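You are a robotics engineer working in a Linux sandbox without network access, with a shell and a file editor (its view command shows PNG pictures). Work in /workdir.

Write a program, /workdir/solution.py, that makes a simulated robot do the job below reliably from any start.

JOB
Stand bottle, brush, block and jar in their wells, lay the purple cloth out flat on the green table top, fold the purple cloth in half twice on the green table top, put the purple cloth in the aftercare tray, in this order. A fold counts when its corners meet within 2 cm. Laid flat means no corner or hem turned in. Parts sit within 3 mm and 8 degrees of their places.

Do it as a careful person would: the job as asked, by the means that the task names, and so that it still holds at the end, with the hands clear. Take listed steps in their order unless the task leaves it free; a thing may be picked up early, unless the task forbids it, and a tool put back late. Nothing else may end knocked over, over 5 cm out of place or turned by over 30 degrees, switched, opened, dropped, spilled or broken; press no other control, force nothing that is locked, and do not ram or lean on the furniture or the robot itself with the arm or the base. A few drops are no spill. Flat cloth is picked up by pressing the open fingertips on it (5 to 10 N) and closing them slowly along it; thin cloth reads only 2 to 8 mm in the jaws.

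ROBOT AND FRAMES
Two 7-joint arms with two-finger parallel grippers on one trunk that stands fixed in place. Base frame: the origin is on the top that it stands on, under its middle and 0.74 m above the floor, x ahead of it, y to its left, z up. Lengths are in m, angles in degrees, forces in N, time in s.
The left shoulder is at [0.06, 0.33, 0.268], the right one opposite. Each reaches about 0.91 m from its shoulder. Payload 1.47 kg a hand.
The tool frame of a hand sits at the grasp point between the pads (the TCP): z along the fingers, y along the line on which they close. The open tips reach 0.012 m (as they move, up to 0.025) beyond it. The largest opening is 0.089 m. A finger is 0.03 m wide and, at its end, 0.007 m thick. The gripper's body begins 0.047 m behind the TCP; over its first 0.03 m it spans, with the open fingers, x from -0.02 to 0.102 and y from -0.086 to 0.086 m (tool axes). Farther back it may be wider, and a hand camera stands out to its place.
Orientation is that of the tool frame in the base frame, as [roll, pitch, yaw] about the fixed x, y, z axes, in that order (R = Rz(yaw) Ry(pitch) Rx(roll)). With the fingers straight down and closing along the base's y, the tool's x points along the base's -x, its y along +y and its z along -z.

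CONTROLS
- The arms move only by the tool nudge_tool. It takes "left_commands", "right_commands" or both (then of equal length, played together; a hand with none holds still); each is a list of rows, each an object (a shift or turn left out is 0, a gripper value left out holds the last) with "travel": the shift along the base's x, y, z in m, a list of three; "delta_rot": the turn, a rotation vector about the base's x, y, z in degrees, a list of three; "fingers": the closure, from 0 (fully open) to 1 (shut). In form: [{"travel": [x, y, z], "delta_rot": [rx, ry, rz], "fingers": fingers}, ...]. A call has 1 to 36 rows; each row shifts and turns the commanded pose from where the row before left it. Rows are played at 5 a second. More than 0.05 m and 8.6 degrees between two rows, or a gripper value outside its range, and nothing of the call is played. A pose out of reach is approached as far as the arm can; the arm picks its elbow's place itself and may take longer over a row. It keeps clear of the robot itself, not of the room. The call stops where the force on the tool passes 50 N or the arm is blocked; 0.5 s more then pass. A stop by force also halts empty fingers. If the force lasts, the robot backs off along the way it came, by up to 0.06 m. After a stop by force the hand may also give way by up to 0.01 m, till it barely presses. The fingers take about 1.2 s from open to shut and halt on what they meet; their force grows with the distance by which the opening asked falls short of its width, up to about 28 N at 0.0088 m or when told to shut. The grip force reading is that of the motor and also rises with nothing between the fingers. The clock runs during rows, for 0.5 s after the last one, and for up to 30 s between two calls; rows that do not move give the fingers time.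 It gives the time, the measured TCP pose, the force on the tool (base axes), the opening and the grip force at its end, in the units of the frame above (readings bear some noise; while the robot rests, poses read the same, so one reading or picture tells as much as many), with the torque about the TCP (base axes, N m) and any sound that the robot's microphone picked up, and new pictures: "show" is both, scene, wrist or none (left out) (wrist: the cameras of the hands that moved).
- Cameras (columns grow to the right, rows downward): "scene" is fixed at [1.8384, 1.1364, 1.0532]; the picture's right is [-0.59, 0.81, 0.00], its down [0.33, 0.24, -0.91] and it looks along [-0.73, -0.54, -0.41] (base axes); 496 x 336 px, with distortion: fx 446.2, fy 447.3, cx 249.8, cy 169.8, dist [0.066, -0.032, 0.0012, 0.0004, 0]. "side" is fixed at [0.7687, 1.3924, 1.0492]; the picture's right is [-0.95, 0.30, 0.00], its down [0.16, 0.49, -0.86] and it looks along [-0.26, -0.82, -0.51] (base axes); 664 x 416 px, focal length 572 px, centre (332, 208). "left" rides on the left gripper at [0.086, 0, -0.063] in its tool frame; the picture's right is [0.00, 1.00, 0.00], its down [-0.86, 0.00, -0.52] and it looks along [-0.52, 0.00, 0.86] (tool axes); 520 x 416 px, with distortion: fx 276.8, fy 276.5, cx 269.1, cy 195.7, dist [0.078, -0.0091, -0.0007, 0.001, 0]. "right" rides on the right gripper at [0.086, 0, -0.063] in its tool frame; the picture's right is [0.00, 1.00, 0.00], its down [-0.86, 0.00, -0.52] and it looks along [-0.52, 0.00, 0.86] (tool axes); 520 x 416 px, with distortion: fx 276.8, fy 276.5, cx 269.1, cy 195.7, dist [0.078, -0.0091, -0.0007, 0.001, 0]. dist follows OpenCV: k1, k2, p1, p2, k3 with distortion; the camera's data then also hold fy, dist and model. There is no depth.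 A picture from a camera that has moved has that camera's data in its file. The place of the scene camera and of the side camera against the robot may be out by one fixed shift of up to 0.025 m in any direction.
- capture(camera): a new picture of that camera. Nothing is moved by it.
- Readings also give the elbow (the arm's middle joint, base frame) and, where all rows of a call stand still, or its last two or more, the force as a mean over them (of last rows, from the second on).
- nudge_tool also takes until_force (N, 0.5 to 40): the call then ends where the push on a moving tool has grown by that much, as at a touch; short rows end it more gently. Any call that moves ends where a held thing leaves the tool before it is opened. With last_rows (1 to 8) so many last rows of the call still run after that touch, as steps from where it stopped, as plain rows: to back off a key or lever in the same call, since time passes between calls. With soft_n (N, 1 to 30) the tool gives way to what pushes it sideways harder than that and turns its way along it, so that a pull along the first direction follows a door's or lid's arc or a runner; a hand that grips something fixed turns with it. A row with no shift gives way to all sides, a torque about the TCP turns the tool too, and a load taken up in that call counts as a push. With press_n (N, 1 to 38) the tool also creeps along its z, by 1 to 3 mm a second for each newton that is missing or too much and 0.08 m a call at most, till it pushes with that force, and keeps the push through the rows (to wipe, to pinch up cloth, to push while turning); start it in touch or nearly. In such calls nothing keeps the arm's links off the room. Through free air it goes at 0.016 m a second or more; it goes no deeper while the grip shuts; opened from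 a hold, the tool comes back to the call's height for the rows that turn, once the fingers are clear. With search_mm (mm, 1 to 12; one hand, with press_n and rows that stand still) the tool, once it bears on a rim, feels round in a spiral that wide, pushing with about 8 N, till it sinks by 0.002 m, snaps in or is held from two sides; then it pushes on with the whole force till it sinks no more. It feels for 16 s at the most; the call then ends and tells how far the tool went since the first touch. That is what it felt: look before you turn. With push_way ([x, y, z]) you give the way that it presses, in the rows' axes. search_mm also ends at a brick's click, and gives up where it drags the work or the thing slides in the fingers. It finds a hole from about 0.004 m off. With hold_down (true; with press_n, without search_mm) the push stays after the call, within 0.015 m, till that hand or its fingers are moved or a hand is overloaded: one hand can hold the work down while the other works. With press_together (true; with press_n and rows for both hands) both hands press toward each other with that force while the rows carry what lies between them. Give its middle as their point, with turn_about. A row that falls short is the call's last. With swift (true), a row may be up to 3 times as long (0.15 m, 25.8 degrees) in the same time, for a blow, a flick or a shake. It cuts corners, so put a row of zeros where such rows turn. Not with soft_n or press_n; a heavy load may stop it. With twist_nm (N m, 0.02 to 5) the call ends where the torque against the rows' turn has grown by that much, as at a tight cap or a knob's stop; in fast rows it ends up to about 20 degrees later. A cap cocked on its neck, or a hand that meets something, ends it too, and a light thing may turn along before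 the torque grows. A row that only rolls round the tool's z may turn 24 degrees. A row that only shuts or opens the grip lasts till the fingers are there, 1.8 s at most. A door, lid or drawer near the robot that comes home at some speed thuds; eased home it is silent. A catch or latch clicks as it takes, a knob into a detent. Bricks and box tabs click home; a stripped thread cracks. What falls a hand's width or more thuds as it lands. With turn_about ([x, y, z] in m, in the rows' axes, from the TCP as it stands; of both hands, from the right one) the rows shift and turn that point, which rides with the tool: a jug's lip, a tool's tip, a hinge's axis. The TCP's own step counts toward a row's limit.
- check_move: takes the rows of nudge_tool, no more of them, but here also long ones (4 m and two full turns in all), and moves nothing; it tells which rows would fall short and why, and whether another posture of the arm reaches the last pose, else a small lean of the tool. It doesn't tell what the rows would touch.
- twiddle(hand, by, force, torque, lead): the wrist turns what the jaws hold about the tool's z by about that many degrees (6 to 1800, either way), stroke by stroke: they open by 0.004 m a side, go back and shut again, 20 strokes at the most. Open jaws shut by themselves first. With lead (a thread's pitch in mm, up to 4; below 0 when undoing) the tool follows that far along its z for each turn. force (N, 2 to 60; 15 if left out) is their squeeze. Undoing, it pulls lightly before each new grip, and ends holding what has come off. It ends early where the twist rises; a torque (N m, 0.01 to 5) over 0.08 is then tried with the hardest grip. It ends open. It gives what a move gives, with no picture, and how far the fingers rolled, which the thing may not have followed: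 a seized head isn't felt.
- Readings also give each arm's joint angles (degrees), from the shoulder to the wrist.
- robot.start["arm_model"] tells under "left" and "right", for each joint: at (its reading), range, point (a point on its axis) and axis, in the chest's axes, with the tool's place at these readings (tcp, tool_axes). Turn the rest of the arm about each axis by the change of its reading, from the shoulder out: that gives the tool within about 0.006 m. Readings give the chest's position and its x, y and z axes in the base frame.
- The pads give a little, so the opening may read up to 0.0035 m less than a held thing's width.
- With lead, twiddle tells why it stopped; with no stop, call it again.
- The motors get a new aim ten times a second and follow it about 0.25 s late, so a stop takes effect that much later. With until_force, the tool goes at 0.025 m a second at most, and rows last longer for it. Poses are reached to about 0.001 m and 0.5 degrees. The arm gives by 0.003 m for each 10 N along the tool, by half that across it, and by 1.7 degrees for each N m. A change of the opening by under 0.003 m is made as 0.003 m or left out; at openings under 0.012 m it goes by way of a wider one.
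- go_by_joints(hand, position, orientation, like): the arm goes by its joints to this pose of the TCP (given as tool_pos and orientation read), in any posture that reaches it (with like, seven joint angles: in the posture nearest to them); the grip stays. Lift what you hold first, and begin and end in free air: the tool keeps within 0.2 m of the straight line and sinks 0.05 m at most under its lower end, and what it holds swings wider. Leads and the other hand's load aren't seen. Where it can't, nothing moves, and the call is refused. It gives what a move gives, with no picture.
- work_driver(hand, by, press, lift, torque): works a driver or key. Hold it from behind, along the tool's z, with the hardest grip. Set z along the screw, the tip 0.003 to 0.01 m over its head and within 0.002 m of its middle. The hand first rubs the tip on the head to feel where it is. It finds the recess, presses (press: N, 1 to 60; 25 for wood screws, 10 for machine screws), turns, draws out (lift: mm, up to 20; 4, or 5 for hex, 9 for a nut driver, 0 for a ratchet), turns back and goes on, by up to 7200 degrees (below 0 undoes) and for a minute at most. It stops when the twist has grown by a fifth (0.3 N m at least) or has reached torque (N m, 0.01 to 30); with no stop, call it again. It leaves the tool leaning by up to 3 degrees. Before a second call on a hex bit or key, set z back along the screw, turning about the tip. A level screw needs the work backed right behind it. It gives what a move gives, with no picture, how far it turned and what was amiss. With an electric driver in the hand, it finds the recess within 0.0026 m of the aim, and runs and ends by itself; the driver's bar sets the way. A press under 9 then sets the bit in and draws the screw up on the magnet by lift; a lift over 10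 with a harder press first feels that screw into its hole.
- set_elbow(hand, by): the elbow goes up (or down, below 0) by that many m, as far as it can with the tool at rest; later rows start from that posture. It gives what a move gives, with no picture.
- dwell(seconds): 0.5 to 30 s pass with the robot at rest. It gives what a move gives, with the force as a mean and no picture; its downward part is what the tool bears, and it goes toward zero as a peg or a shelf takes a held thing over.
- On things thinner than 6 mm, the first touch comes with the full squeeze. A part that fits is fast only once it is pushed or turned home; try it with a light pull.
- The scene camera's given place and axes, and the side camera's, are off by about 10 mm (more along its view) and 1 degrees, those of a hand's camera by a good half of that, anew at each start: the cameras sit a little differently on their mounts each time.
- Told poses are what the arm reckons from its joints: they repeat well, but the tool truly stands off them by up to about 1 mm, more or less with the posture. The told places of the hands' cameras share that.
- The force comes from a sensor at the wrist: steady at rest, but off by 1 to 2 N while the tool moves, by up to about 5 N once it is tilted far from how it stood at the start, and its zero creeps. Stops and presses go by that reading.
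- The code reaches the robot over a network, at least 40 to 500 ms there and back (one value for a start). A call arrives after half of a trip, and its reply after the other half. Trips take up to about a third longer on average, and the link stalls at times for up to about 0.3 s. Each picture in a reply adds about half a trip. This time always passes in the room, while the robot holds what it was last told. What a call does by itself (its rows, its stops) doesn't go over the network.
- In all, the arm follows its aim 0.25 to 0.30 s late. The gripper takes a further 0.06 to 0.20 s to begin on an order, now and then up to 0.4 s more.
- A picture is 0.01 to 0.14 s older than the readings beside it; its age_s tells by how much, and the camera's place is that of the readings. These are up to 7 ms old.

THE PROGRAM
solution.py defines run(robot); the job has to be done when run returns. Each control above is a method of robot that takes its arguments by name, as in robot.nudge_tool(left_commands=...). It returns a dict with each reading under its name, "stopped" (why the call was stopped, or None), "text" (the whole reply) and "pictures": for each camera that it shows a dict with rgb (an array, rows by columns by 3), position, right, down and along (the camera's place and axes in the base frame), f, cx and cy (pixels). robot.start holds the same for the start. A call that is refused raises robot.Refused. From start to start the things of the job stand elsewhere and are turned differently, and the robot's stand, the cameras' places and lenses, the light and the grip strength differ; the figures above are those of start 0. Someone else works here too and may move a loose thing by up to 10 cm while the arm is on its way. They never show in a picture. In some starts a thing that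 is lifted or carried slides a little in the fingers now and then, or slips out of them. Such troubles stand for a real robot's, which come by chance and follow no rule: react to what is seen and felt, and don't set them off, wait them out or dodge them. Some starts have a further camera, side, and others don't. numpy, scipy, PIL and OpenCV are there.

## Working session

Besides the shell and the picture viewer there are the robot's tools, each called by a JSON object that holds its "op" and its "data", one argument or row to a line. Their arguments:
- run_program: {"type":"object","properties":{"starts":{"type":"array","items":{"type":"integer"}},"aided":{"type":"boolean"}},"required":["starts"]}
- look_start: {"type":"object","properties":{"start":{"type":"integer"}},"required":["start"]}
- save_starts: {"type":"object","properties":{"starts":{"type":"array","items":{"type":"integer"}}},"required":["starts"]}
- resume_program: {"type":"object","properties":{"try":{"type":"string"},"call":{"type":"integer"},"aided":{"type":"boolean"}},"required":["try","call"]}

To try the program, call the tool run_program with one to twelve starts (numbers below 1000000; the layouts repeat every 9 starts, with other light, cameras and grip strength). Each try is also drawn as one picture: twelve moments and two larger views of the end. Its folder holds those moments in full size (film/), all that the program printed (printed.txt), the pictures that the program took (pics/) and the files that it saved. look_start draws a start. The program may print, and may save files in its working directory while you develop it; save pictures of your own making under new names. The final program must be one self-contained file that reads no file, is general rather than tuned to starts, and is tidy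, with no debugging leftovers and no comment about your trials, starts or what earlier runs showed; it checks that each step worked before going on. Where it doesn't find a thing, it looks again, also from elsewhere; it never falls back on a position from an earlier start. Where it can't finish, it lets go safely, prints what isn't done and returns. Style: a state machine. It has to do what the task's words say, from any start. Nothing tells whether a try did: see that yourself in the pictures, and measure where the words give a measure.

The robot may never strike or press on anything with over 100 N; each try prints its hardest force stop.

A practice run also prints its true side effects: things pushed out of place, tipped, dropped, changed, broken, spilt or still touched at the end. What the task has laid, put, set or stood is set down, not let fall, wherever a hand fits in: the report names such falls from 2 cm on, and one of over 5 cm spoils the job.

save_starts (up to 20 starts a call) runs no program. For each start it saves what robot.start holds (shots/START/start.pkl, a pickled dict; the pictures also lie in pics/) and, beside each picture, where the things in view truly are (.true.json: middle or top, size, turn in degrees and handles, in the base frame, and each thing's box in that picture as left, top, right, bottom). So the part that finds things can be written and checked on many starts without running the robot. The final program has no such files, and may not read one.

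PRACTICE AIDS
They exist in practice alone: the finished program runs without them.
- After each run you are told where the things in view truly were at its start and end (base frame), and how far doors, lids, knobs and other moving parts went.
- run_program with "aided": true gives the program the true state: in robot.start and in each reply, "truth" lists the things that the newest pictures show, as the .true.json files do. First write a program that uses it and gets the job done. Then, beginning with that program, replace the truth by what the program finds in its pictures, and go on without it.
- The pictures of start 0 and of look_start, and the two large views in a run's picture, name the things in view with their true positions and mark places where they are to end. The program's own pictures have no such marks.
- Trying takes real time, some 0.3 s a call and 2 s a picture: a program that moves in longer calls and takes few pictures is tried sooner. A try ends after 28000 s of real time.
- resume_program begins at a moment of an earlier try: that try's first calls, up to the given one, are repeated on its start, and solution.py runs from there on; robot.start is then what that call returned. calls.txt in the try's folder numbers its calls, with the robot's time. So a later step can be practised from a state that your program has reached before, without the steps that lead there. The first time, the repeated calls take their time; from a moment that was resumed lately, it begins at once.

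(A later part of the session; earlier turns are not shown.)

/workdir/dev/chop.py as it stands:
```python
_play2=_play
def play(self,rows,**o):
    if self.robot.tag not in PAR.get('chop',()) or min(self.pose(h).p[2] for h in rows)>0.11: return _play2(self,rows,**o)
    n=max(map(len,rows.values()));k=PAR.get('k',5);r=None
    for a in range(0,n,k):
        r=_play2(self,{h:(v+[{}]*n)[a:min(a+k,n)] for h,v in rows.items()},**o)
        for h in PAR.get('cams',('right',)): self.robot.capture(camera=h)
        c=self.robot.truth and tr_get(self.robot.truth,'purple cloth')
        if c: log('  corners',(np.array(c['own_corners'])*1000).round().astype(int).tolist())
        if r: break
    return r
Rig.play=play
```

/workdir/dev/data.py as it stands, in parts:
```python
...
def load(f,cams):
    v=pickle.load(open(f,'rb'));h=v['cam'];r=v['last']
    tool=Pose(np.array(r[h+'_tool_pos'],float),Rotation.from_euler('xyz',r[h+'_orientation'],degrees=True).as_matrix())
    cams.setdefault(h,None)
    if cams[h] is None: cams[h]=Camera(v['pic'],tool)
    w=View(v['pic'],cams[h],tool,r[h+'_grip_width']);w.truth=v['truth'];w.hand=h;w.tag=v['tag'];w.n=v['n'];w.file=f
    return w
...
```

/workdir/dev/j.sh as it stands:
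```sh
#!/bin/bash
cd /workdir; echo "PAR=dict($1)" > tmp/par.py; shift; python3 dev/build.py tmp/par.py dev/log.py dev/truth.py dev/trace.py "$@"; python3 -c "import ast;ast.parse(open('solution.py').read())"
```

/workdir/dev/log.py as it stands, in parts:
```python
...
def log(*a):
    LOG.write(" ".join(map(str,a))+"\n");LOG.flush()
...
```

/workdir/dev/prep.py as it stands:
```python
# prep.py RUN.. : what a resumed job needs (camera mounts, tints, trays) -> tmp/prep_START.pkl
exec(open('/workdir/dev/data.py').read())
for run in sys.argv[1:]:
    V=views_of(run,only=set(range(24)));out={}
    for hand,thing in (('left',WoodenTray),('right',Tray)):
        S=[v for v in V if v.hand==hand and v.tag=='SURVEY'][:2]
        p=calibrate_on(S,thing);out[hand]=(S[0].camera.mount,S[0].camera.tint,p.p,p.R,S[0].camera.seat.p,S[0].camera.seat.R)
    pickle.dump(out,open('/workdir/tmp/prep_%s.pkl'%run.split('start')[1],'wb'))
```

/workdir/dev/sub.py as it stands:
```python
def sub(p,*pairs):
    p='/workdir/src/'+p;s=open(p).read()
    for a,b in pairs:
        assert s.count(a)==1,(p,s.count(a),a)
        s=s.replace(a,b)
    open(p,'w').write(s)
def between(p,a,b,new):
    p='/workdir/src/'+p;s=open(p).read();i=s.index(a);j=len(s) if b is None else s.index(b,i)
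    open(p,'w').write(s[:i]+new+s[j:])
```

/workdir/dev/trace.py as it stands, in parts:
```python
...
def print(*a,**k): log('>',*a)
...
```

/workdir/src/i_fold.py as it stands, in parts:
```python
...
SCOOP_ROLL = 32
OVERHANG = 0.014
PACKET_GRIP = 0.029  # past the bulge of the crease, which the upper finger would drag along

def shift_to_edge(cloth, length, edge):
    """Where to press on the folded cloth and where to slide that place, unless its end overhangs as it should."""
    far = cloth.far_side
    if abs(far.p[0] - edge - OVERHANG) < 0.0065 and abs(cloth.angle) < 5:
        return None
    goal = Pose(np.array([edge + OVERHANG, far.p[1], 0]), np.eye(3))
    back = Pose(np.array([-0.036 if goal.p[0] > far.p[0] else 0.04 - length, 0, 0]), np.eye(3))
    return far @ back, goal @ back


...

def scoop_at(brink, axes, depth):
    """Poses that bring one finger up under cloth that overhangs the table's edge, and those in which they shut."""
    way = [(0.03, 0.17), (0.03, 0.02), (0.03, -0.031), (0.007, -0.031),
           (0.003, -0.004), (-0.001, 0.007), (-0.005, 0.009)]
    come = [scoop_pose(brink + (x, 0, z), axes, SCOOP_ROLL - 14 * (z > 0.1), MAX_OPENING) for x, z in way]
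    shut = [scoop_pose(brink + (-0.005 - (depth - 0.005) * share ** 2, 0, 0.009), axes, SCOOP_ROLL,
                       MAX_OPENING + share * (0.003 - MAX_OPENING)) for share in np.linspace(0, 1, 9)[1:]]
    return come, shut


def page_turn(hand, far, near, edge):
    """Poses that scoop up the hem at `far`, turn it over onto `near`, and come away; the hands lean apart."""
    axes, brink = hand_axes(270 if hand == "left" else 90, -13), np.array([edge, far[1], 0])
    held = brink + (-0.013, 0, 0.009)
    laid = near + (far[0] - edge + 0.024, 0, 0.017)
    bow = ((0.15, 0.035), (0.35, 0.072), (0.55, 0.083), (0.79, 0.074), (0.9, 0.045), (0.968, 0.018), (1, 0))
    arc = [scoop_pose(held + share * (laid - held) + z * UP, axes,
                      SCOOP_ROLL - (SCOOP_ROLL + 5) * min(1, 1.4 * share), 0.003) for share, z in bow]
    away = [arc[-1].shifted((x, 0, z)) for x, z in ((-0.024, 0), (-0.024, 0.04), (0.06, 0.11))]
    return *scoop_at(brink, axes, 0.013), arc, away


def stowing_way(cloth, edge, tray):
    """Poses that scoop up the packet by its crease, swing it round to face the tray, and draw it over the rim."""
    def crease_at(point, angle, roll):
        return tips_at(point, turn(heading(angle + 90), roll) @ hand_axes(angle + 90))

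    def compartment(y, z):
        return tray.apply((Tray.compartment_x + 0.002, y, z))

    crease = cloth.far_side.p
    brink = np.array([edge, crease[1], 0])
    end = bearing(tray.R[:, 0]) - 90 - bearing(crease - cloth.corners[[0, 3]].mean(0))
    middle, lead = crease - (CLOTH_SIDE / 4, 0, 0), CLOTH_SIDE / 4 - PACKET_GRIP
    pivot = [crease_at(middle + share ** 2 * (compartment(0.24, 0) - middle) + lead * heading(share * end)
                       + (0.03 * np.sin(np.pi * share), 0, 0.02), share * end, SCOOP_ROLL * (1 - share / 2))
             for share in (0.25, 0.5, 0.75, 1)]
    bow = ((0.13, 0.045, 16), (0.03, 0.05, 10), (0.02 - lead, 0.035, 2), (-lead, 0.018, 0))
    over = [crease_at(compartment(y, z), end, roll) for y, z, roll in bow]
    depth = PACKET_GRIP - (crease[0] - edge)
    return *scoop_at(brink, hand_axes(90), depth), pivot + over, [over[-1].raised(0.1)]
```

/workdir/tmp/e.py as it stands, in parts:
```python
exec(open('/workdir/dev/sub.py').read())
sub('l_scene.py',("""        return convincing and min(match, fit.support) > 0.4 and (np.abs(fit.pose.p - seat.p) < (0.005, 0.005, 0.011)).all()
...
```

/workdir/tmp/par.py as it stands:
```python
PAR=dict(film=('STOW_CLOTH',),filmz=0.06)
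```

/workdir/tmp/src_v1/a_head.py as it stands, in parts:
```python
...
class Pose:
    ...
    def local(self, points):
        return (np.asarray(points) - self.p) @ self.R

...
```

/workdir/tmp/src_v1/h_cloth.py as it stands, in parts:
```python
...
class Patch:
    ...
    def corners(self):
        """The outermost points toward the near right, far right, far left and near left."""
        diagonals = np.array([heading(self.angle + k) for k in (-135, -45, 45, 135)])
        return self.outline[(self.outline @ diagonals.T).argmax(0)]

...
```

View /workdir/tmp/m.png

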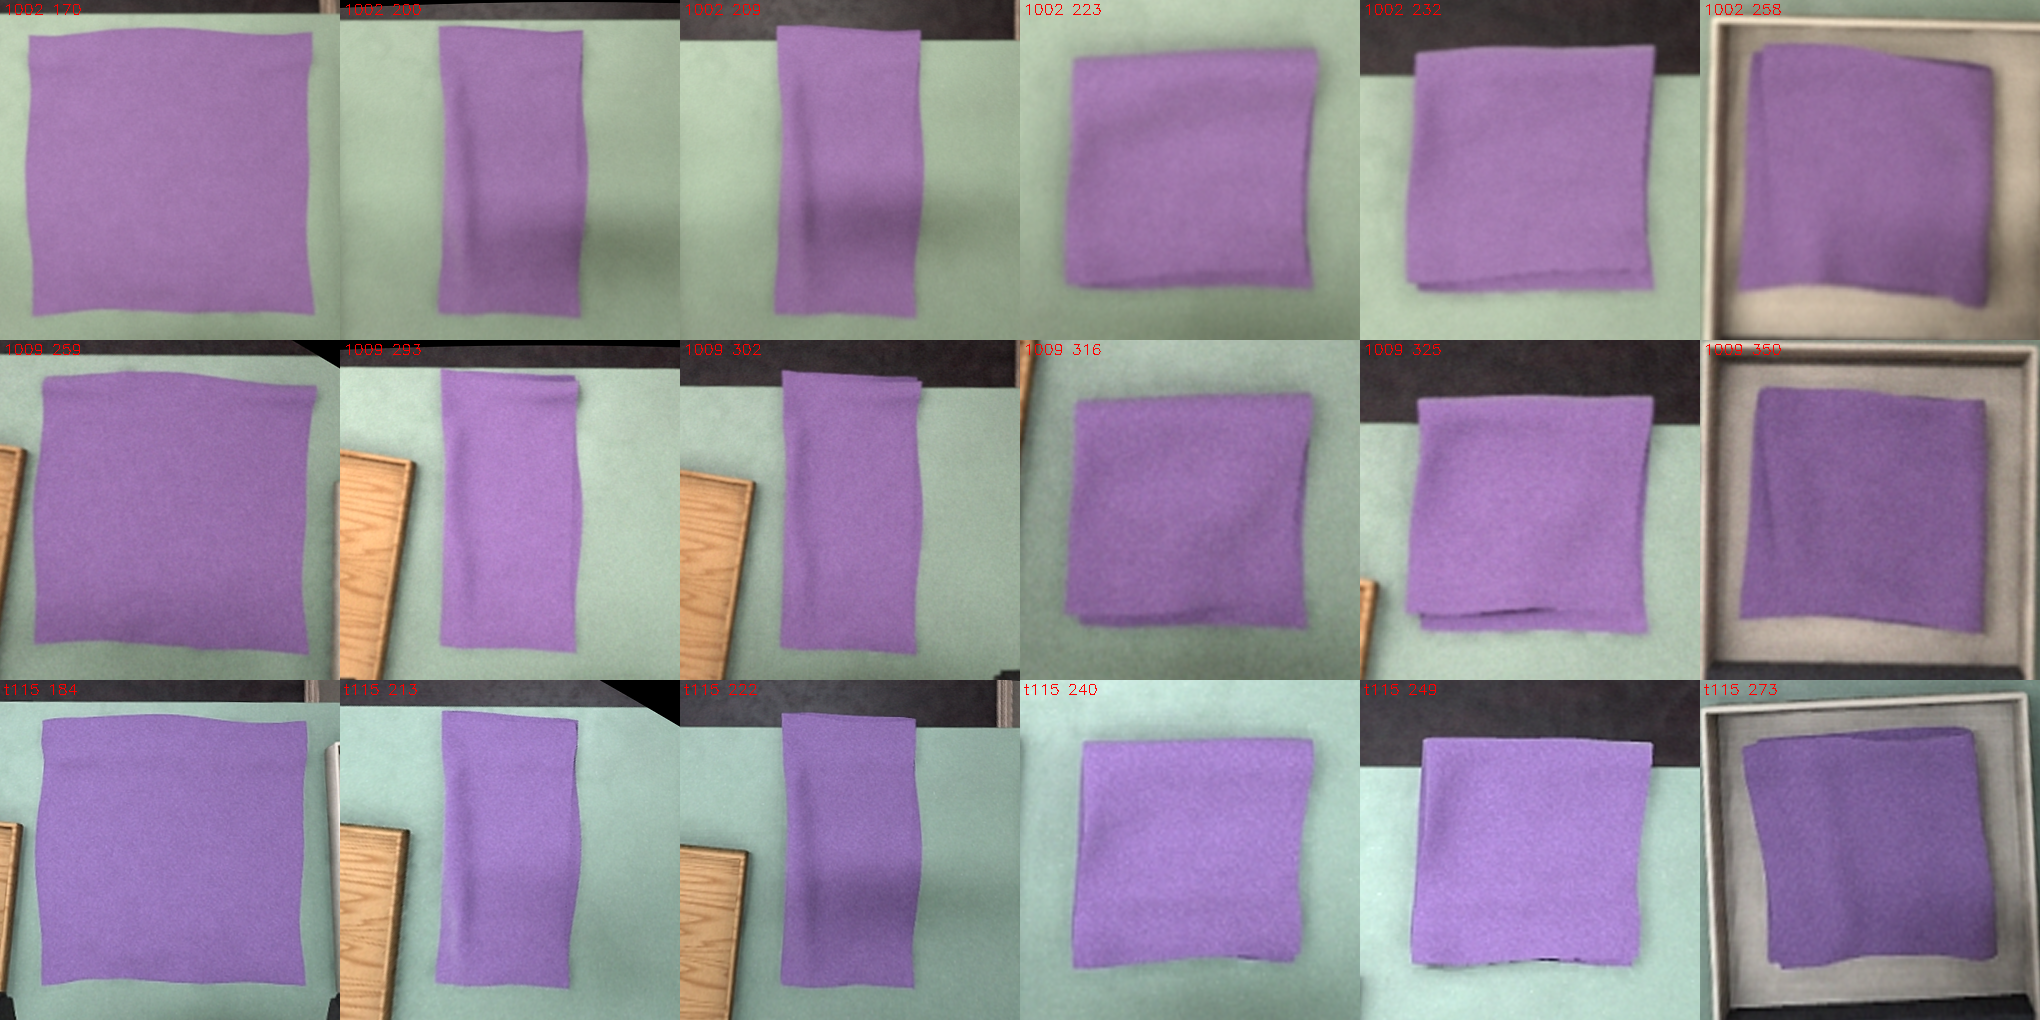

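```bash
cd /workdir; cat > dev/f2.py <<'E'
import sys,glob,re,numpy as np
np.set_printoptions(linewidth=200,precision=1,suppress=True)
R=[]
for r in sorted(glob.glob('/workdir/runs/*_start*')):
    n=int(r.split('/')[-1][:3])
    if n<int(sys.argv[1]): continue
    try: L=open(r+'/log.txt').read().split('\n')
    except: continue
    last=None;seen=None;edge=None;S={};seq=[];sc=[]
    for l in L:
        if l.startswith('> TRUE cloth [['): last=np.array(eval(l[l.index('[['):l.index(']]')+2]),float)
        elif l.startswith('> cloth [['): seen=1e3*np.array(eval(l[l.index('[['):l.index(']]')+2]),float)
        elif l.startswith('> edge'): 
            w=l.split()
            if float(w[2])>0.7 and int(w[3])>25: edge=1e3*float(w[4])
        elif l.startswith('> scooped') and ',' in l: sc=eval(l[10:])
        elif l.startswith('STATE') and last is not None:
            s=l.split()[1];S[s]=(last,seen,edge);seq.append(s)
    if not all(k in S for k in('FOLD_ONCE','FOLD_TWICE','STOW_CLOTH')) or seq.count('FOLD_TWICE')!=1 or 'FAULT' in ''.join(L): continue
    F=S['FOLD_ONCE'][0];m=F.mean(0);pick=lambda sx,sy:int(np.argmax((F-m)@[sx,sy,0]))
    o=[pick(-1,-1),pick(-1,1),pick(1,-1),pick(1,1)]
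    s,seen,edge=S['FOLD_TWICE'];s=s[o];p=S['STOW_CLOTH'][0][o];F=F[o]
    e=seen[0,0]-s[:2,0].min();off=p[2:,0].mean()-p[:2,0].mean()
    R.append((off,e,edge-543.5,s[2,0]-543.5,s[3,0]-543.5,F[2,0]-F[0,0],F[3,0]-F[1,0],p[2:,1].mean()-p[:2,1].mean(),seen[0,1]-s[:2,1].min(),seen[1,0]-s[2:,0].max(),np.linalg.norm(seen[1]-seen[0]),r.split('/')[-1],sc))
print('off  e_near e_edge | overhang upper lower | flat right,left length | dy ey | e_far len')
for x in sorted(R,key=lambda x:x[0]): print('%5.1f %5.1f %5.1f | %3.0f %3.0f | %3.0f %3.0f | %5.1f %5.1f | %5.1f %3.0f %s %s'%x)
A=np.array([x[:11] for x in R if abs(x[0])<20]);print(A.mean(0),A.std(0));print(np.corrcoef(A.T)[0].round(2)*100)
for cols in ([1],[2],[1,2],[1,2,4],[1,2,3,4]):
    X=np.c_[A[:,cols],np.ones(len(A))];b=np.linalg.lstsq(X,A[:,0],rcond=None)[0];print(cols,b,(A[:,0]-X@b).std().round(2))
E
python3 dev/f2.py 92; sed -n 1,129p src/d_view.py | sed -n 1,60p; grep -n "def calibrate_on" -A32 src/*.py | cut -d- -f3-
```

```text
off  e_near e_edge | overhang upper lower | flat right,left length | dy ey | e_far len
 -7.0  -1.1   0.8 |  10  14 | 276 276 |   3.0   1.7 |   0.2 283 099_start115 [0.0027, 0.003]
 -7.0  -0.6   0.9 |   8  12 | 277 277 |   2.0   3.0 |  -1.4 281 112_start136 [0.0029, 0.0029]
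 -6.0   1.1   1.1 |  10  12 | 278 275 |   3.0   1.9 |   0.0 280 112_start139 [0.0023, 0.0027]
 -6.0   0.1   1.0 |  10  12 | 277 276 |   8.0   1.3 |  -0.6 279 114_start142 [0.0028, 0.0028]
 -6.0   1.0   1.5 |   8  12 | 276 276 |   5.5   1.2 |  -0.8 279 114_start152 [0.0023, 0.0029]
 -5.5  -0.4   0.7 |   8  10 | 276 276 |   5.0   2.5 |   0.3 280 098_start97 [0.0024, 0.0029]
 -5.5   0.2   1.1 |  10  12 | 277 277 |   4.0   2.0 |  -1.0 280 122_start139 [0.0027, 0.0027]
 -5.0   0.3   1.6 |  12  14 | 277 277 |   3.5   0.6 |  -0.9 280 122_start116 [0.0025, 0.0028]
 -4.5   1.2   0.1 |  10  12 | 277 276 |   6.0   1.3 |  -1.3 280 112_start130 [0.003, 0.003]
 -4.0   0.7   1.9 |  10  14 | 276 276 |   2.0   0.1 |   0.1 280 114_start151 [0.0027, 0.0027]
 -3.0  -0.6   1.2 |   8  12 | 276 277 |   6.0   2.8 |  -0.4 281 112_start129 [0.0024, 0.0027]
 -2.5  -0.4   0.6 |  10  12 | 276 276 |   4.0   0.3 |  -0.7 281 099_start102 [0.0028, 0.0028]
 -2.5  -0.1   1.8 |  10  14 | 277 277 |   3.0   1.9 |   0.6 282 114_start143 [0.0028, 0.0024]
 -2.0   0.7   1.2 |  10  14 | 277 276 |  -1.5   2.7 |  -1.3 278 099_start106 [0.0024, 0.0027]
 -2.0   0.5   2.1 |  10  12 | 277 277 |   0.0   1.2 |  -1.3 278 112_start133 [0.0024, 0.0028]
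 -2.0  -0.5   0.5 |  10  12 | 275 276 |  -0.5   0.5 |  -1.0 279 114_start145 [0.0027, 0.0027]
 -1.5   2.3   2.4 |  10  12 | 277 276 |   0.0   0.9 |   1.0 280 122_start112 [0.0029, 0.0029]
 -1.5   0.3   1.2 |  10  12 | 277 275 |  -4.0   1.8 |   0.6 281 122_start142 [0.0028, 0.0028]
 -1.0   2.0   1.4 |  10  10 | 276 275 |   7.0   2.2 |   1.2 277 099_start108 [0.0023, 0.0027]
 -1.0   0.1   0.3 |  12  14 | 277 275 |   5.0   2.2 |  -0.5 279 099_start109 [0.0029, 0.0029]
 -1.0  -0.5   0.4 |  10  12 | 275 275 |  -2.5   0.8 |  -0.7 280 112_start135 [0.0023, 0.0029]
 -1.0  -0.5  -0.5 |  10  14 | 277 277 |  -1.0   1.2 |  -1.4 279 114_start140 [0.0024, 0.0027]
 -1.0   0.8   0.0 |   8  12 | 277 277 |  -1.0   0.7 |  -1.3 280 122_start130 [0.003, 0.0022]
 -1.0   1.8   1.1 |  12  12 | 276 276 |  -1.5   0.2 |   1.4 278 122_start136 [0.0023, 0.0029]
 -0.5  -1.1  -0.0 |   8  12 | 275 276 |   5.5   1.2 |  -1.6 280 112_start132 [0.0024, 0.0027]
 -0.5  -1.4  -0.3 |  12  12 | 277 275 |   2.0   4.8 |  -1.6 278 114_start148 [0.0029, 0.0029]
  0.0  -0.1   0.7 |  10  14 | 278 277 |   3.0   1.3 |   0.1 281 099_start113 [0.0029, 0.0029]
  0.0   0.0   1.2 |  10  14 | 276 277 |  -1.0   1.9 |  -0.2 280 112_start138 [0.0027, 0.0027]
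  0.5   1.3   1.2 |  10  12 | 276 275 |   2.5   0.7 |  -0.7 278 112_start134 [0.0028, 0.0028]
  0.5   1.7   0.4 |   8  12 | 276 277 |  -2.5   0.9 |  -0.5 278 114_start149 [0.0029, 0.0029]
  0.5   0.2   0.8 |  10  14 | 275 277 |  -3.5   3.5 |   0.0 280 114_start150 [0.0024, 0.0028]
  1.0   0.4  -0.2 |  12  12 | 276 271 |   4.5   0.9 |  -1.5 276 097_start99 [0.0029, 0.0029]
  1.0   1.9  -0.1 |  20  18 | 276 279 |   7.0   3.2 |  -0.7 278 112_start137 [0.0024, 0.0024]
  1.0   0.0   1.4 |  12  14 | 277 276 |   2.0   2.1 |   0.6 280 114_start147 [0.0023, 0.0029]
  1.5   2.0   2.2 |  12  14 | 277 276 |  -5.0   3.2 |   1.5 280 112_start131 [0.0029, 0.0029]
  1.5   1.5   0.8 |  10  12 | 275 277 |  -1.0   2.9 |   0.3 278 122_start137 [0.0024, 0.0027]
  1.5   0.4   1.5 |  12  14 | 276 277 |  -4.0   1.2 |   0.8 279 122_start152 [0.0023, 0.0029]
  2.0   1.3   2.8 |  12  14 | 275 275 |  -7.0   1.6 |   2.0 280 114_start146 [0.0024, 0.0027]
  2.5   3.0   2.1 |  10  14 | 276 276 |   3.0  -0.4 |   0.8 280 099_start103 [0.0024, 0.0032]
  2.5  -1.4   1.5 |   6  10 | 276 277 |  -1.0   1.2 |   1.3 284 099_start116 [0.0028, 0.0028]
  2.5  -0.9   0.3 |   8  10 | 276 274 |  -3.5   2.0 |  -0.9 278 122_start115 [0.0023, 0.0027]
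  3.0   2.5   1.8 |  10  12 | 276 276 |  -4.0   0.6 |   0.5 276 122_start144 [0.0023, 0.0029]
  3.5   1.1   1.1 |   8  12 | 276 276 |  -5.0   1.0 |   1.0 280 099_start111 [0.0023, 0.0027]
  3.5   1.8   1.0 |  10  12 | 275 274 |  -0.5   1.3 |  -0.2 278 114_start144 [0.0023, 0.0029]
  4.0   3.4   2.0 |  10  12 | 276 275 |  -2.5   3.0 |   1.8 277 112_start128 [0.0025, 0.0025]
  7.5   2.5   2.5 |  10  12 | 277 277 |  -1.5   1.1 |   1.4 278 099_start112 [0.0023, 0.0029]
 11.0   3.1   3.0 |   8  12 | 277 276 |   3.5   1.9 |   2.2 280 122_start1002 [0.0021, 0.0027]
 44.5  -1.5  -2.0 |   6  10 | 274 273 |  56.5   2.8 |  -3.4 278 122_start1009 [0.0021, 0.0028]
[ -0.6   0.7   1.1  10.1  12.5 276.3 276.    1.    1.6  -0.1 279.4] [3.6 1.2 0.8 1.9 1.3 0.8 1.2 3.7 1.  1.  1.5]
[100.  50.  32.  10.  -5. -20. -11. -44.  -1.  52. -32.]
[1] [ 1.5 -1.6] 3.13
[2] [ 1.4 -2.2] 3.43
[1, 2] [ 1.4  0.3 -1.9] 3.12
[1, 2, 4] [ 1.4  0.2 -0.2  0.6] 3.11
[1, 2, 3, 4] [ 1.3  0.4  0.3 -0.5  1.4] 3.1
# ---------------------------------------------------------------- pictures

# Colours, as bits so that they can be joined, and their log(R/G), log(B/G) against the table's.
TABLE, PALE, DARK, PURPLE, PINK, WOOD, GOLD, TEAL, BLUE, HIDDEN = (1 << k for k in range(10))
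GREY = PALE | DARK
TINTS = ((TABLE, (0.0, 0.0)), (TABLE, (-0.1, -0.04)), (PALE, (0.15, 0.04)), (PALE, (0.13, 0.16)),
         (PURPLE, (0.38, 0.47)), (PINK, (0.54, 0.2)), (WOOD, (0.39, -0.27)), (WOOD, (0.6, -0.55)),
         (GOLD, (0.2, -0.4)), (GOLD, (0.35, -0.9)), (TEAL, (-0.45, 0.15)), (BLUE, (0.0, 0.27)))


class Camera:
    """A hand's camera: its told seat in the tool frame, the correction to it, and the table's tint."""

    def __init__(self, picture, tool):
        axes = np.array([picture["right"], picture["down"], picture["along"]], float).T
        told = Pose(np.array(picture["position"], float), Rotation.from_matrix(axes).as_matrix())
        self.seat = tool.inverse() @ told
        self.mount = np.zeros(6)
        self.tint = None

    def over(self, point, height, yaw, tilt=31.0):
        """The hand pose that shows the point clear of the fingers, from `height` above the table."""
        R = hand_axes(yaw, tilt)
        along = R @ self.seat.R @ (0, -0.17, 1)
        return Pose(at_height(point, 0) + along * height / along[2] - R @ self.seat.p, R)


class View:
    """A hand camera's picture, with a colour label for each pixel."""

    def __init__(self, picture, camera, tool, opening):
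        self.rgb = np.asarray(picture["rgb"])
        self.camera, self.tool, self.opening = camera, tool, opening
        self.focal = np.array([picture["f"], picture.get("fy", picture["f"])], float)
        self.centre = np.array([picture["cx"], picture["cy"]], float)
        self.lens = np.array(picture.get("dist", [0.0] * 5), float)
        self.smooth = cv2.GaussianBlur(self.rgb.astype(np.float32), (0, 0), 0.8)
        self.tint, self.colour, fingers = self.colours()
        self.labels = np.where(fingers, HIDDEN, self.colour)

    @property
    def pose(self):
        return self.tool @ self.camera.seat.nudged(self.camera.mount)

    def project(self, points):
        local = self.pose.local(points)
        depth = np.maximum(local[..., 2], 1e-3)
        x, y = np.clip(local[..., 0] / depth, -9, 9), np.clip(local[..., 1] / depth, -9, 9)
        k1, k2, p1, p2, k3 = self.lens
        r2 = x * x + y * y
        near = np.minimum(r2, 2.0)
        gain = 1 + near * (k1 + near * (k2 + near * k3))
        bent = np.stack([x * gain + 2 * p1 * x * y + p2 * (r2 + 2 * x * x),
                         y * gain + p1 * (r2 + 2 * y * y) + 2 * p2 * x * y], -1)
        return bent * self.focal + self.centre

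    def on_plane(self, pixels, z):
        """Where the rays through these pixels meet the level plane at height z."""
        matrix = np.array([[self.focal[0], 0, self.centre[0]], [0, self.focal[1], self.centre[1]], UP])
        flat = cv2.undistortPoints(np.asarray(pixels, float).reshape(-1, 1, 2), matrix, self.lens)[:, 0]
src/e_shapes.py:176:def calibrate_on(views, thing):
    """Find the thing and the camera's place on its mount together, from several first guesses."""
    camera = views[0].camera
    best = (0.8, None, camera.mount)
    for guess in np.vstack([block_points((0,), (0,), (0, 0.012, -0.012)),
                            block_points((-0.006, 0.006), (-0.006, 0.006), (-0.006, 0.006))]):
        camera.mount = np.r_[guess, 0, 0, 0]
        pose, match = thing.search(views)
        if match > 0.6:
            fit = fit_outline(views, thing, pose, reaches=(24, 16, 10, 6, 4, 3, 2), calibrate=True)
            best = max(best, (fit.support, fit.pose, camera.mount), key=rating)
        if best[0] > 0.92:
            break
    _, pose, camera.mount = best
    return pose


def finger_outline(view):
    """Samples on the straight edges of the open fingers, as visible_samples gives them."""
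    edges = np.array([[(15, 3.5, -0.35), (15, 7, -0.35)], [(8, 0.7, 0), (-10, 0.7, 0)],
                      [(-15, 0.63, -6), (-15, 0.63, -25)], [(15, 8.2, -3), (15, 8.2, -11)]]) / 1000
    samples = []
    for side in (-1, 1):
        ends = (edges + (0, view.opening / 2, tip_reach(view.opening))) * (1, side, 1)
        middle = view.project(view.tool.apply(ends.mean((0, 1))))
        for start, end in ends:
            points = np.linspace(start, end, 6)
            pixels = view.project(view.tool.apply(points))
            normal = unit(pixels[-1] - pixels[0])[::-1] * (1, -1)
            normal *= np.sign(normal @ (pixels[0] - middle))
            samples.append((points, pixels, np.tile(normal, (6, 1)), (-1, -1, -1)))
    return samples
```

```bash
cd /workdir; python3 dev/prep.py 122_start1009 122_start1002; grep -n "capture" runs/122_start1009/calls.txt | tail -16 | head -8; grep -n "capture" runs/122_start1002/calls.txt | tail -14 | head -5; cat > dev/y.sh <<'E'
#!/bin/bash
cd /workdir; dev/j.sh "folds=1,begin='FIND_CLOTH',at=(0.415,-0.06,0),stop=('SHIFT_CLOTH',),$1" dev/chop.py $2
E
chmod +x dev/y.sh; dev/y.sh "chop=('FOLD_TWICE',),k=4,cams=('right',)"
```

```text
220:220 562.1 s capture
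222:222 564.1 s capture
232:232 583.2 s capture
233:233 583.8 s capture
254:254 637.5 s capture
262:262 655.6 s capture
275:275 696.2 s capture
283:283 716.8 s capture
147:147 298.7 s capture
148:148 298.9 s capture
166:166 346.7 s capture
174:174 361.8 s capture
187:187 397.6 s capture
```

{"op": "resume_program", "data": {
  "try": "122_start1009",
  "call": 262,
  "aided": true
}}

```text
start 1009: the program ran to its end; ended at 725 s after 51 calls; force stops 0; side effects: none; picture: runs/123_start1009/film.png
truly, at the start (base frame, m): aftercare tray middle [0.288, -0.376, 0.014], turned 89.0 degrees; chain wash bottle middle [0.164, -0.109, 0.04], turned 126.0 degrees; chain brush middle [0.238, -0.128, 0.038], turned 94.0 degrees; buffing block middle [0.415, -0.167, 0.03], turned 61.0 degrees; polish jar middle [0.486, -0.286, 0.021], turned 66.0 degrees; purple cloth middle [0.341, 0.232, 0.012], its own corners [[0.458, 0.135, 0.026], [0.464, 0.327, 0.003], [0.195, 0.302, 0.001], [0.205, 0.142, 0.007]], 63% lying open; green table top top [0.185, -0.072, 0.0], turned -90.0 degrees; aftercare tray top [0.32, -0.376, 0.004], turned -91.0 degrees; wooden tray middle [0.299, 0.153, 0.009], turned 81.0 degrees
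truly, at the end (base frame, m): aftercare tray middle [0.288, -0.376, 0.014], turned 90.0 degrees; chain wash bottle middle [0.196, -0.443, 0.044], turned 126.0 degrees; chain brush middle [0.196, -0.4, 0.042], turned 74.0 degrees; buffing block middle [0.195, -0.364, 0.034], turned 90.0 degrees; polish jar middle [0.196, -0.313, 0.025], turned 130.0 degrees; purple cloth middle [0.343, -0.059, 0.006], its own corners [[0.266, -0.13, 0.005], [0.351, -0.042, 0.003], [0.283, -0.126, 0.005], [0.271, -0.128, 0.001]], 27% lying open; green table top top [0.185, -0.072, 0.0], turned -90.0 degrees; aftercare tray top [0.32, -0.376, 0.004], turned -90.0 degrees; wooden tray middle [0.299, 0.153, 0.009], turned 81.0 degrees; battery pack middle [0.27, 0.468, 0.025], turned 90.0 degrees; red lead middle [0.385, 0.538, 0.003]; yellow lead middle [0.465, 0.538, 0.003]; lens stand middle [0.269, 0.57, 0.055], turned 90.0 degrees
```

```bash
cd /workdir; grep -v capture runs/123_start1009/log.txt | sed 's/ q\[[^]]*\]//g; s/ F\[[^]]*\]//g' | cut -c1-130 | tail -48; cat > dev/wr2.py <<'E'
import cv2,glob,pickle,sys,numpy as np
ims=[];run,a,b=sys.argv[1],int(sys.argv[2]),int(sys.argv[3])
for f in sorted(glob.glob('/workdir/runs/%s_*/v*_%s.pkl'%(run,sys.argv[4] if len(sys.argv)>4 else 'right'))):
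    d=pickle.load(open(f,'rb'))
    if d['tag']!='FOLD_TWICE': continue
    im=d['pic']['rgb'][100:,100:440,::-1].copy();cv2.putText(im,run+' %d'%d['n'],(5,20),0,0.7,(0,0,255),2);ims.append(im)
ims=ims[a:b]
while len(ims)%5: ims.append(0*ims[0])
cv2.imwrite('/workdir/tmp/m.png',np.vstack([np.hstack(ims[i:i+5]) for i in range(0,len(ims),5)]))
E
python3 dev/wr2.py 123 2 12
```

```text
  #7 672s nudge  l p[0.5404, -0.0127, 0.0274] w0.0888 r p[0.5401, -0.1263, 0.0273] w0.0888  
  corners [[273, -134, 5], [549, -136, 7], [553, -132, 6], [278, -132, 1]]
  #9 674s nudge  l p[0.5344, -0.0125, 0.0037] w0.0888 r p[0.5333, -0.1266, 0.0034] w0.0888  
  corners [[273, -134, 5], [549, -136, 7], [553, -132, 6], [278, -132, 1]]
  #11 677s nudge  l p[0.5173, -0.0122, 0.0038] w0.0888 r p[0.5169, -0.1267, 0.0034] w0.0888  
  corners [[273, -134, 5], [549, -136, 7], [553, -132, 6], [278, -132, 1]]
  #13 679s nudge  l p[0.5155, -0.0128, 0.0204] w0.0888 r p[0.5153, -0.127, 0.0196] w0.0888  
  corners [[273, -134, 5], [549, -136, 7], [553, -132, 6], [278, -132, 1]]
  #15 682s nudge  l p[0.5099, -0.0123, 0.0419] w0.0888 r p[0.5092, -0.1265, 0.0413] w0.0888  
  corners [[273, -134, 5], [538, -136, 15], [540, -130, 17], [278, -132, 1]]
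  #17 684s nudge  l p[0.5061, -0.0128, 0.0437] w0.0888 r p[0.505, -0.1261, 0.0435] w0.0888  
  corners [[273, -134, 5], [531, -136, 17], [532, -129, 19], [278, -132, 1]]
  #19 686s nudge  l p[0.5275, -0.0104, 0.0411] w0.0449 r p[0.5269, -0.1291, 0.0405] w0.0449  
  corners [[273, -134, 5], [529, -136, 15], [530, -130, 18], [278, -132, 1]]
  #21 688s nudge  l p[0.5402, -0.0102, 0.0305] w0.0028 r p[0.5402, -0.1296, 0.0305] w0.0016  
  corners [[265, -129, 5], [514, -125, 3], [528, -130, 12], [270, -127, 1]]
  #23 690s nudge  l p[0.5403, -0.0102, 0.0308] w0.0028 r p[0.54, -0.1297, 0.0305] w0.0016  
  corners [[265, -129, 5], [514, -125, 3], [528, -130, 12], [270, -127, 1]]
> scooped [0.0016, 0.0028]
  #25 693s nudge  l p[0.5037, -0.0083, 0.0683] w0.0028 r p[0.502, -0.1293, 0.0683] w0.0016  
  corners [[265, -129, 5], [486, -128, 37], [493, -130, 48], [270, -127, 1]]
  #27 695s nudge  l p[0.4563, -0.0064, 0.1086] w0.0028 r p[0.4523, -0.1292, 0.1075] w0.0016  
  corners [[266, -130, 5], [415, -51, 13], [447, -130, 87], [270, -128, 1]]
  #29 698s nudge  l p[0.3888, -0.0041, 0.1191] w0.0028 r p[0.3814, -0.1292, 0.1182] w0.0016  
  corners [[266, -130, 5], [379, -45, 14], [381, -130, 97], [271, -128, 1]]
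  #31 700s nudge  l p[0.3279, -0.0021, 0.0867] w0.0028 r p[0.3181, -0.1287, 0.0856] w0.0016  
  corners [[266, -130, 5], [348, -43, 3], [319, -130, 64], [271, -128, 1]]
  #33 703s nudge  l p[0.3058, -0.0011, 0.042] w0.0028 r p[0.2952, -0.1282, 0.0419] w0.0016  
  corners [[266, -130, 5], [351, -42, 3], [296, -129, 21], [271, -128, 1]]
  #35 704s nudge  l p[0.3059, -0.0011, 0.0419] w0.0028 r p[0.2952, -0.1282, 0.0419] w0.0016  
  corners [[266, -130, 5], [351, -42, 3], [296, -129, 21], [271, -128, 1]]
  #37 707s nudge  l p[0.2874, -0.0002, 0.0417] w0.0405 r p[0.2759, -0.1292, 0.0409] w0.0405  
  corners [[266, -130, 5], [351, -42, 3], [283, -126, 5], [271, -128, 1]]
  #39 709s nudge  l p[0.2827, -0.0, 0.042] w0.0504 r p[0.2711, -0.1292, 0.0408] w0.0497  
  corners [[266, -130, 5], [351, -42, 3], [283, -126, 5], [271, -128, 1]]
  #41 711s nudge  l p[0.2823, -0.0003, 0.082] w0.0504 r p[0.2715, -0.1294, 0.0815] w0.0497  
  corners [[266, -130, 5], [351, -42, 3], [283, -126, 5], [271, -128, 1]]
  #43 714s nudge  l p[0.3285, 0.0, 0.1196] w0.0504 r p[0.3174, -0.1297, 0.119] w0.0497  
  corners [[266, -130, 5], [351, -42, 3], [283, -126, 5], [271, -128, 1]]
  #45 716s nudge  l p[0.3671, 0.0001, 0.1525] w0.0504 r p[0.3555, -0.1294, 0.1524] w0.0497  
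  corners [[266, -130, 5], [351, -42, 3], [283, -126, 5], [271, -128, 1]]
STATE FIND_CLOTH 715.9 n 46
  #47 720s nudge  l p[0.3998, 0.2599, 0.2199] w0.0504  
  #48 725s nudge  r p[0.3673, -0.0645, 0.2999] w0.0883  
> edge 0.9230769230769231 78 0.5419012798163831
> cloth [[0.2644, -0.1267], [0.4063, -0.1318], [0.4044, 0.0097], [0.268, 0.0097]] [0.142  0.1416 0.1364 0.1365] 0.264
> TRUE cloth [[266, -130, 5], [351, -42, 3], [283, -126, 5], [271, -128, 1]] dist [122, 17, 7, 108, 117, 13] {'lies_open': 0.27}
STATE SHIFT_CLOTH 724.6 n 49
```

View /workdir/tmp/m.png

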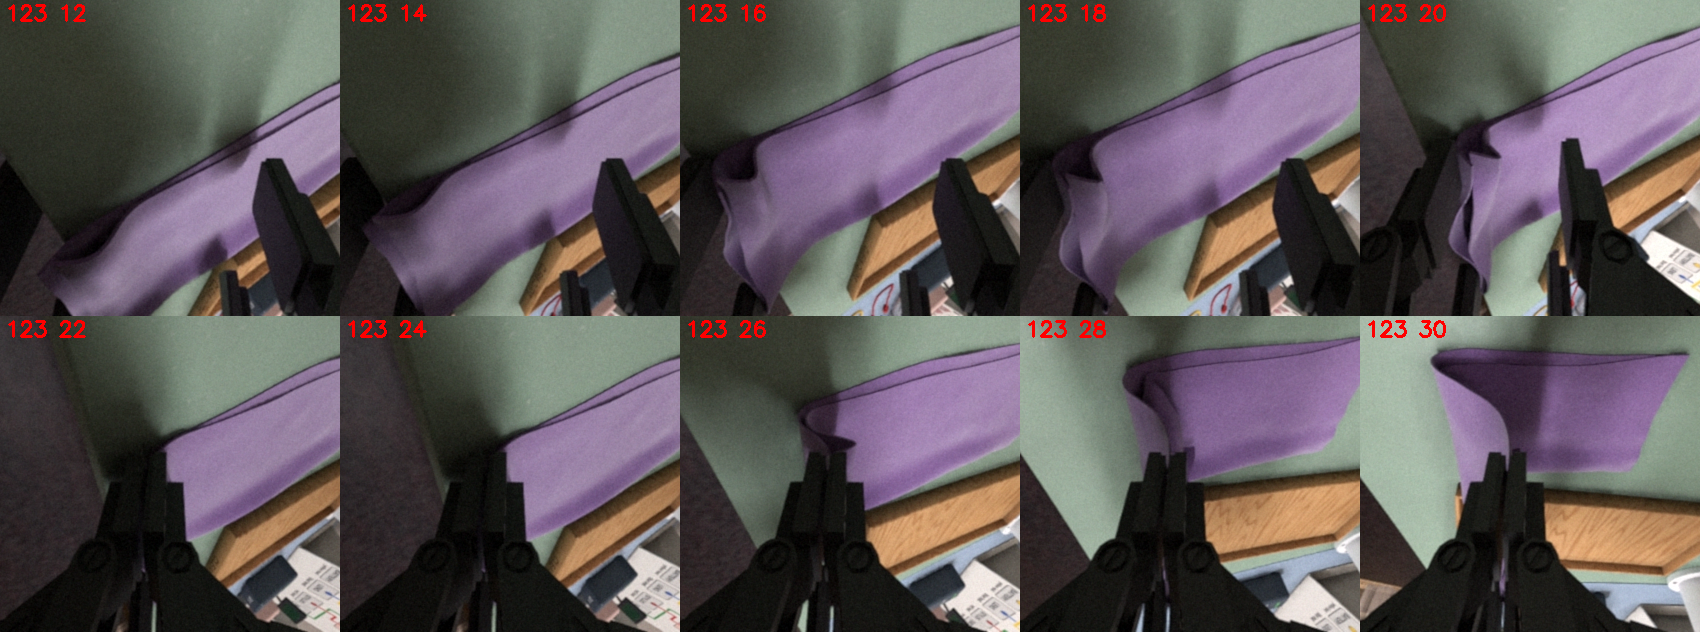

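```bash
cd /workdir; python3 - <<'E'
exec(open('/workdir/dev/sub.py').read())
sub('i_fold.py',
("OVERHANG = 0.014\n","OVERHANG = 0.018\nSTRIP_GRIP = 0.024\n"),
("abs(far.p[0] - edge - OVERHANG) < 0.0065","abs(far.p[0] - edge - OVERHANG) < 0.0025"),
("[-0.036 if","[-0.04 if"),
("""    held = brink + (-0.013, 0, 0.009)
    laid = near + (far[0] - edge + 0.024, 0, 0.017)
""","""    depth = max(0.007, STRIP_GRIP - (far[0] - edge))
    held = brink + (-depth, 0, 0.009)
    laid = near + (far[0] - held[0] + 0.011, 0, 0.017)
"""),
("scoop_at(brink, axes, 0.013)","scoop_at(brink, axes, depth)"))
E
sed -i "s/stop=('SHIFT_CLOTH',),/stop=('STOW_CLOTH',),/" dev/y.sh; dev/y.sh "film=('FOLD_TWICE',),filmz=0.06"
```

```text
(no output)
```

{"op": "resume_program", "data": {
  "try": "122_start1009",
  "call": 262,
  "aided": true
}}

```text
start 1009: the program ran to its end; ended at 738 s after 33 calls; force stops 0; side effects: none; picture: runs/124_start1009/film.png
truly, at the start (base frame, m): aftercare tray middle [0.288, -0.376, 0.014], turned 89.0 degrees; chain wash bottle middle [0.164, -0.109, 0.04], turned 126.0 degrees; chain brush middle [0.238, -0.128, 0.038], turned 94.0 degrees; buffing block middle [0.415, -0.167, 0.03], turned 61.0 degrees; polish jar middle [0.486, -0.286, 0.021], turned 66.0 degrees; purple cloth middle [0.341, 0.232, 0.012], its own corners [[0.458, 0.135, 0.026], [0.464, 0.327, 0.003], [0.195, 0.302, 0.001], [0.205, 0.142, 0.007]], 63% lying open; green table top top [0.185, -0.072, 0.0], turned -90.0 degrees; aftercare tray top [0.32, -0.376, 0.004], turned -91.0 degrees; wooden tray middle [0.299, 0.153, 0.009], turned 81.0 degrees
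truly, at the end (base frame, m): aftercare tray middle [0.288, -0.376, 0.014], turned 90.0 degrees; chain wash bottle middle [0.196, -0.443, 0.044], turned 126.0 degrees; chain brush middle [0.196, -0.4, 0.042], turned 74.0 degrees; buffing block middle [0.195, -0.364, 0.034], turned 90.0 degrees; polish jar middle [0.196, -0.313, 0.025], turned 130.0 degrees; purple cloth middle [0.491, -0.061, 0.005], its own corners [[0.415, -0.135, 0.005], [0.492, -0.029, 0.003], [0.435, -0.129, 0.004], [0.42, -0.133, 0.001]], 28% lying open; green table top top [0.185, -0.072, 0.0], turned -90.0 degrees; aftercare tray top [0.32, -0.376, 0.004], turned -90.0 degrees; wooden tray middle [0.299, 0.153, 0.009], turned 81.0 degrees; battery pack middle [0.27, 0.468, 0.025], turned 90.0 degrees; red lead middle [0.385, 0.538, 0.003]; yellow lead middle [0.465, 0.538, 0.003]; lens stand middle [0.269, 0.57, 0.055], turned 90.0 degrees
```

```bash
cd /workdir; grep  "^>\|STATE\|corners" runs/124_start1009/log.txt | cut -c1-130 ; python3 dev/wr2.py 124 0 10
```

```text
STATE FIND_CLOTH 655.6 n 0
> edge 0.7551020408163265 49 0.5413093090240128
> cloth [[0.2711, -0.1309], [0.5491, -0.138], [0.5609, 0.0061], [0.2776, 0.0053]] [0.278  0.1445 0.2833 0.1364] 0.509
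> TRUE cloth [[273, -134, 5], [549, -136, 7], [553, -132, 6], [278, -132, 1]] dist [276, 280, 7, 6, 271, 275] {'lies_open': 0.53}
STATE SHIFT_CLOTH 658.5 n 2
STATE FIND_CLOTH 672.5 n 8
> edge 0.7959183673469388 49 0.5416984523282884
> cloth [[0.2718, -0.1299], [0.5508, -0.1368], [0.5633, 0.0063], [0.2783, 0.0056]] [0.2792 0.1437 0.285  0.1356] 0.51
> TRUE cloth [[274, -134, 5], [550, -136, 7], [555, -131, 6], [279, -132, 1]] dist [276, 281, 7, 7, 271, 276] {'lies_open': 0.53}
STATE FOLD_TWICE 675.6 n 10
> pair 0.022266434747347158
> scooped [0.0021, 0.0028]
STATE FIND_CLOTH 708.0 n 20
> edge 0.9743589743589743 78 0.5420534482217666
> cloth [[0.2653, -0.1259], [0.4089, -0.1328], [0.4056, 0.0077], [0.27, 0.0098]] [0.1438 0.1405 0.1356 0.1358] 0.266
> TRUE cloth [[267, -131, 4], [347, -27, 3], [288, -125, 4], [272, -129, 1]] dist [131, 22, 6, 114, 127, 17] {'lies_open': 0.28}
STATE SHIFT_CLOTH 716.1 n 23
STATE FIND_CLOTH 733.8 n 29
> edge 0.78 50 0.5413756332746893
> cloth [[0.4145, -0.1322], [0.5612, -0.1369], [0.5554, 0.0064], [0.4145, 0.0044]] [0.1468 0.1435 0.1409 0.1366] 0.273
> TRUE cloth [[415, -135, 5], [492, -29, 3], [435, -129, 4], [420, -133, 1]] dist [131, 21, 7, 115, 127, 16] {'lies_open': 0.28}
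STATE STOW_CLOTH 736.9 n 31Traceback (most recent call last):
  File "/workdir/dev/wr2.py", line 9, in <module>
    cv2.imwrite('/workdir/tmp/m.png',np.vstack([np.hstack(ims[i:i+5]) for i in range(0,len(ims),5)]))
                                     ~~~~~~~~~^^^^^^^^^^^^^^^^^^^^^^^^^^^^^^^^^^^^^^^^^^^^^^^^^^^^^^
    return _nx.concatenate(arrs, 0, dtype=dtype, casting=casting)
           ~~~~~~~~~~~~~~~^^^^^^^^^^^^^^^^^^^^^^^^^^^^^^^^^^^^^^^
ValueError: need at least one array to concatenate
```

View /workdir/tmp/m.png

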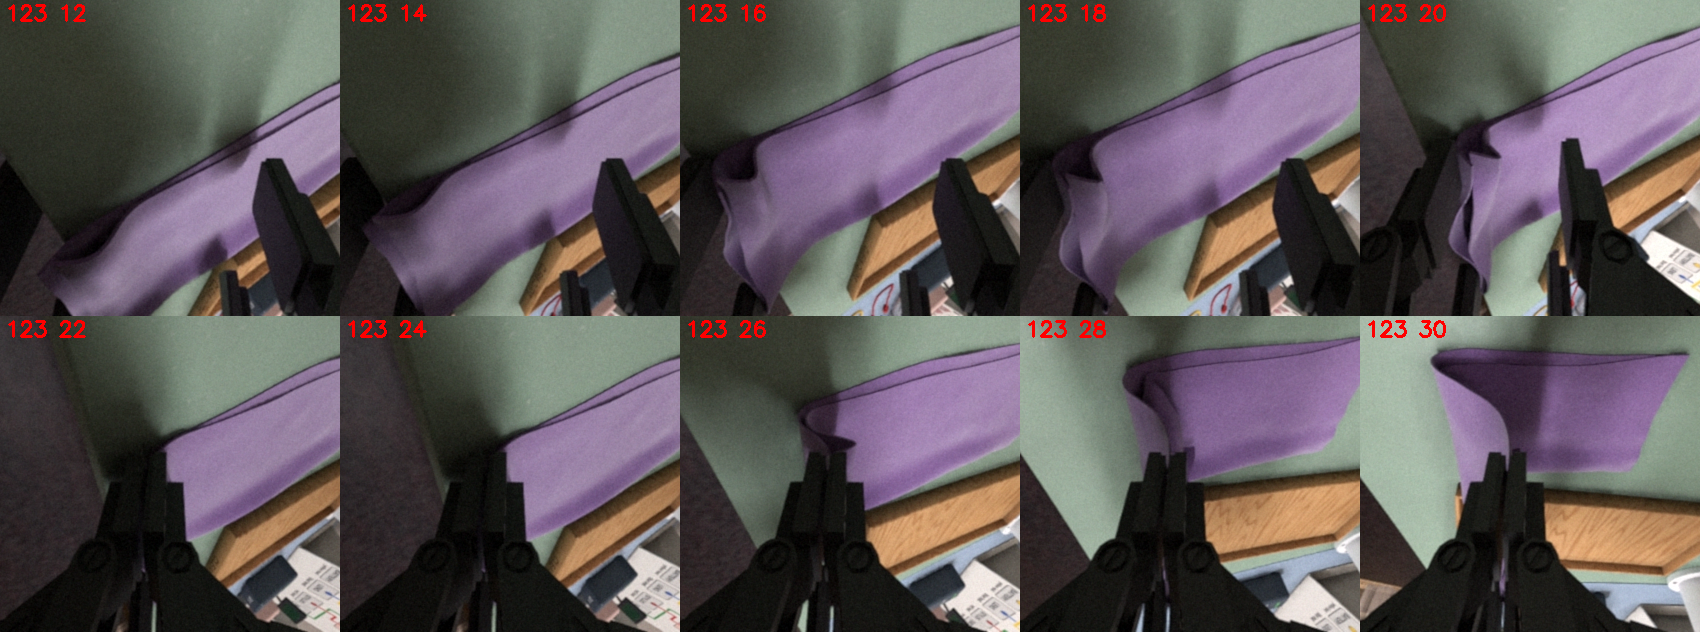

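```bash
cd /workdir; python3 - <<'E'
exec(open('/workdir/dev/sub.py').read())
sub('i_fold.py',
("OVERHANG = 0.018\nSTRIP_GRIP = 0.024\n","OVERHANG = 0.015  # of the far corner that reaches least\nSTRIP_GRIP = 0.024\n"),
("""    if abs(far.p[0] - edge - OVERHANG) < 0.0025 and abs(cloth.angle) < 5:
        return None
    goal = Pose(np.array([edge + OVERHANG, far.p[1], 0]), np.eye(3))
""","""    goal = Pose(np.array([edge + OVERHANG - far.local(cloth.corners[1:3])[:, 0].min(), far.p[1], 0]), np.eye(3))
    if -0.004 < cloth.corners[1:3, 0].min() - edge - OVERHANG < 0.007 and abs(cloth.angle) < 5:
        return None
"""),
("def scoop_at(brink, axes, depth):","def scoop_at(brink, axes, depth):"),
("way = [(0.03, 0.17), (0.03, 0.02), (0.03, -0.031), (0.007, -0.031),","way = [(0.035, 0.17), (0.035, 0.02), (0.035, -0.031), (0.007, -0.031),"),
("depth = PACKET_GRIP - (crease[0] - edge)","depth = max(0.005, PACKET_GRIP - (crease[0] - edge))"))
E
sed -i 's/^_play2=_play$/_play2=Rig.play/' dev/chop.py; dev/y.sh "film=('FOLD_TWICE',),filmz=0.06"
```

```text
(no output)
```

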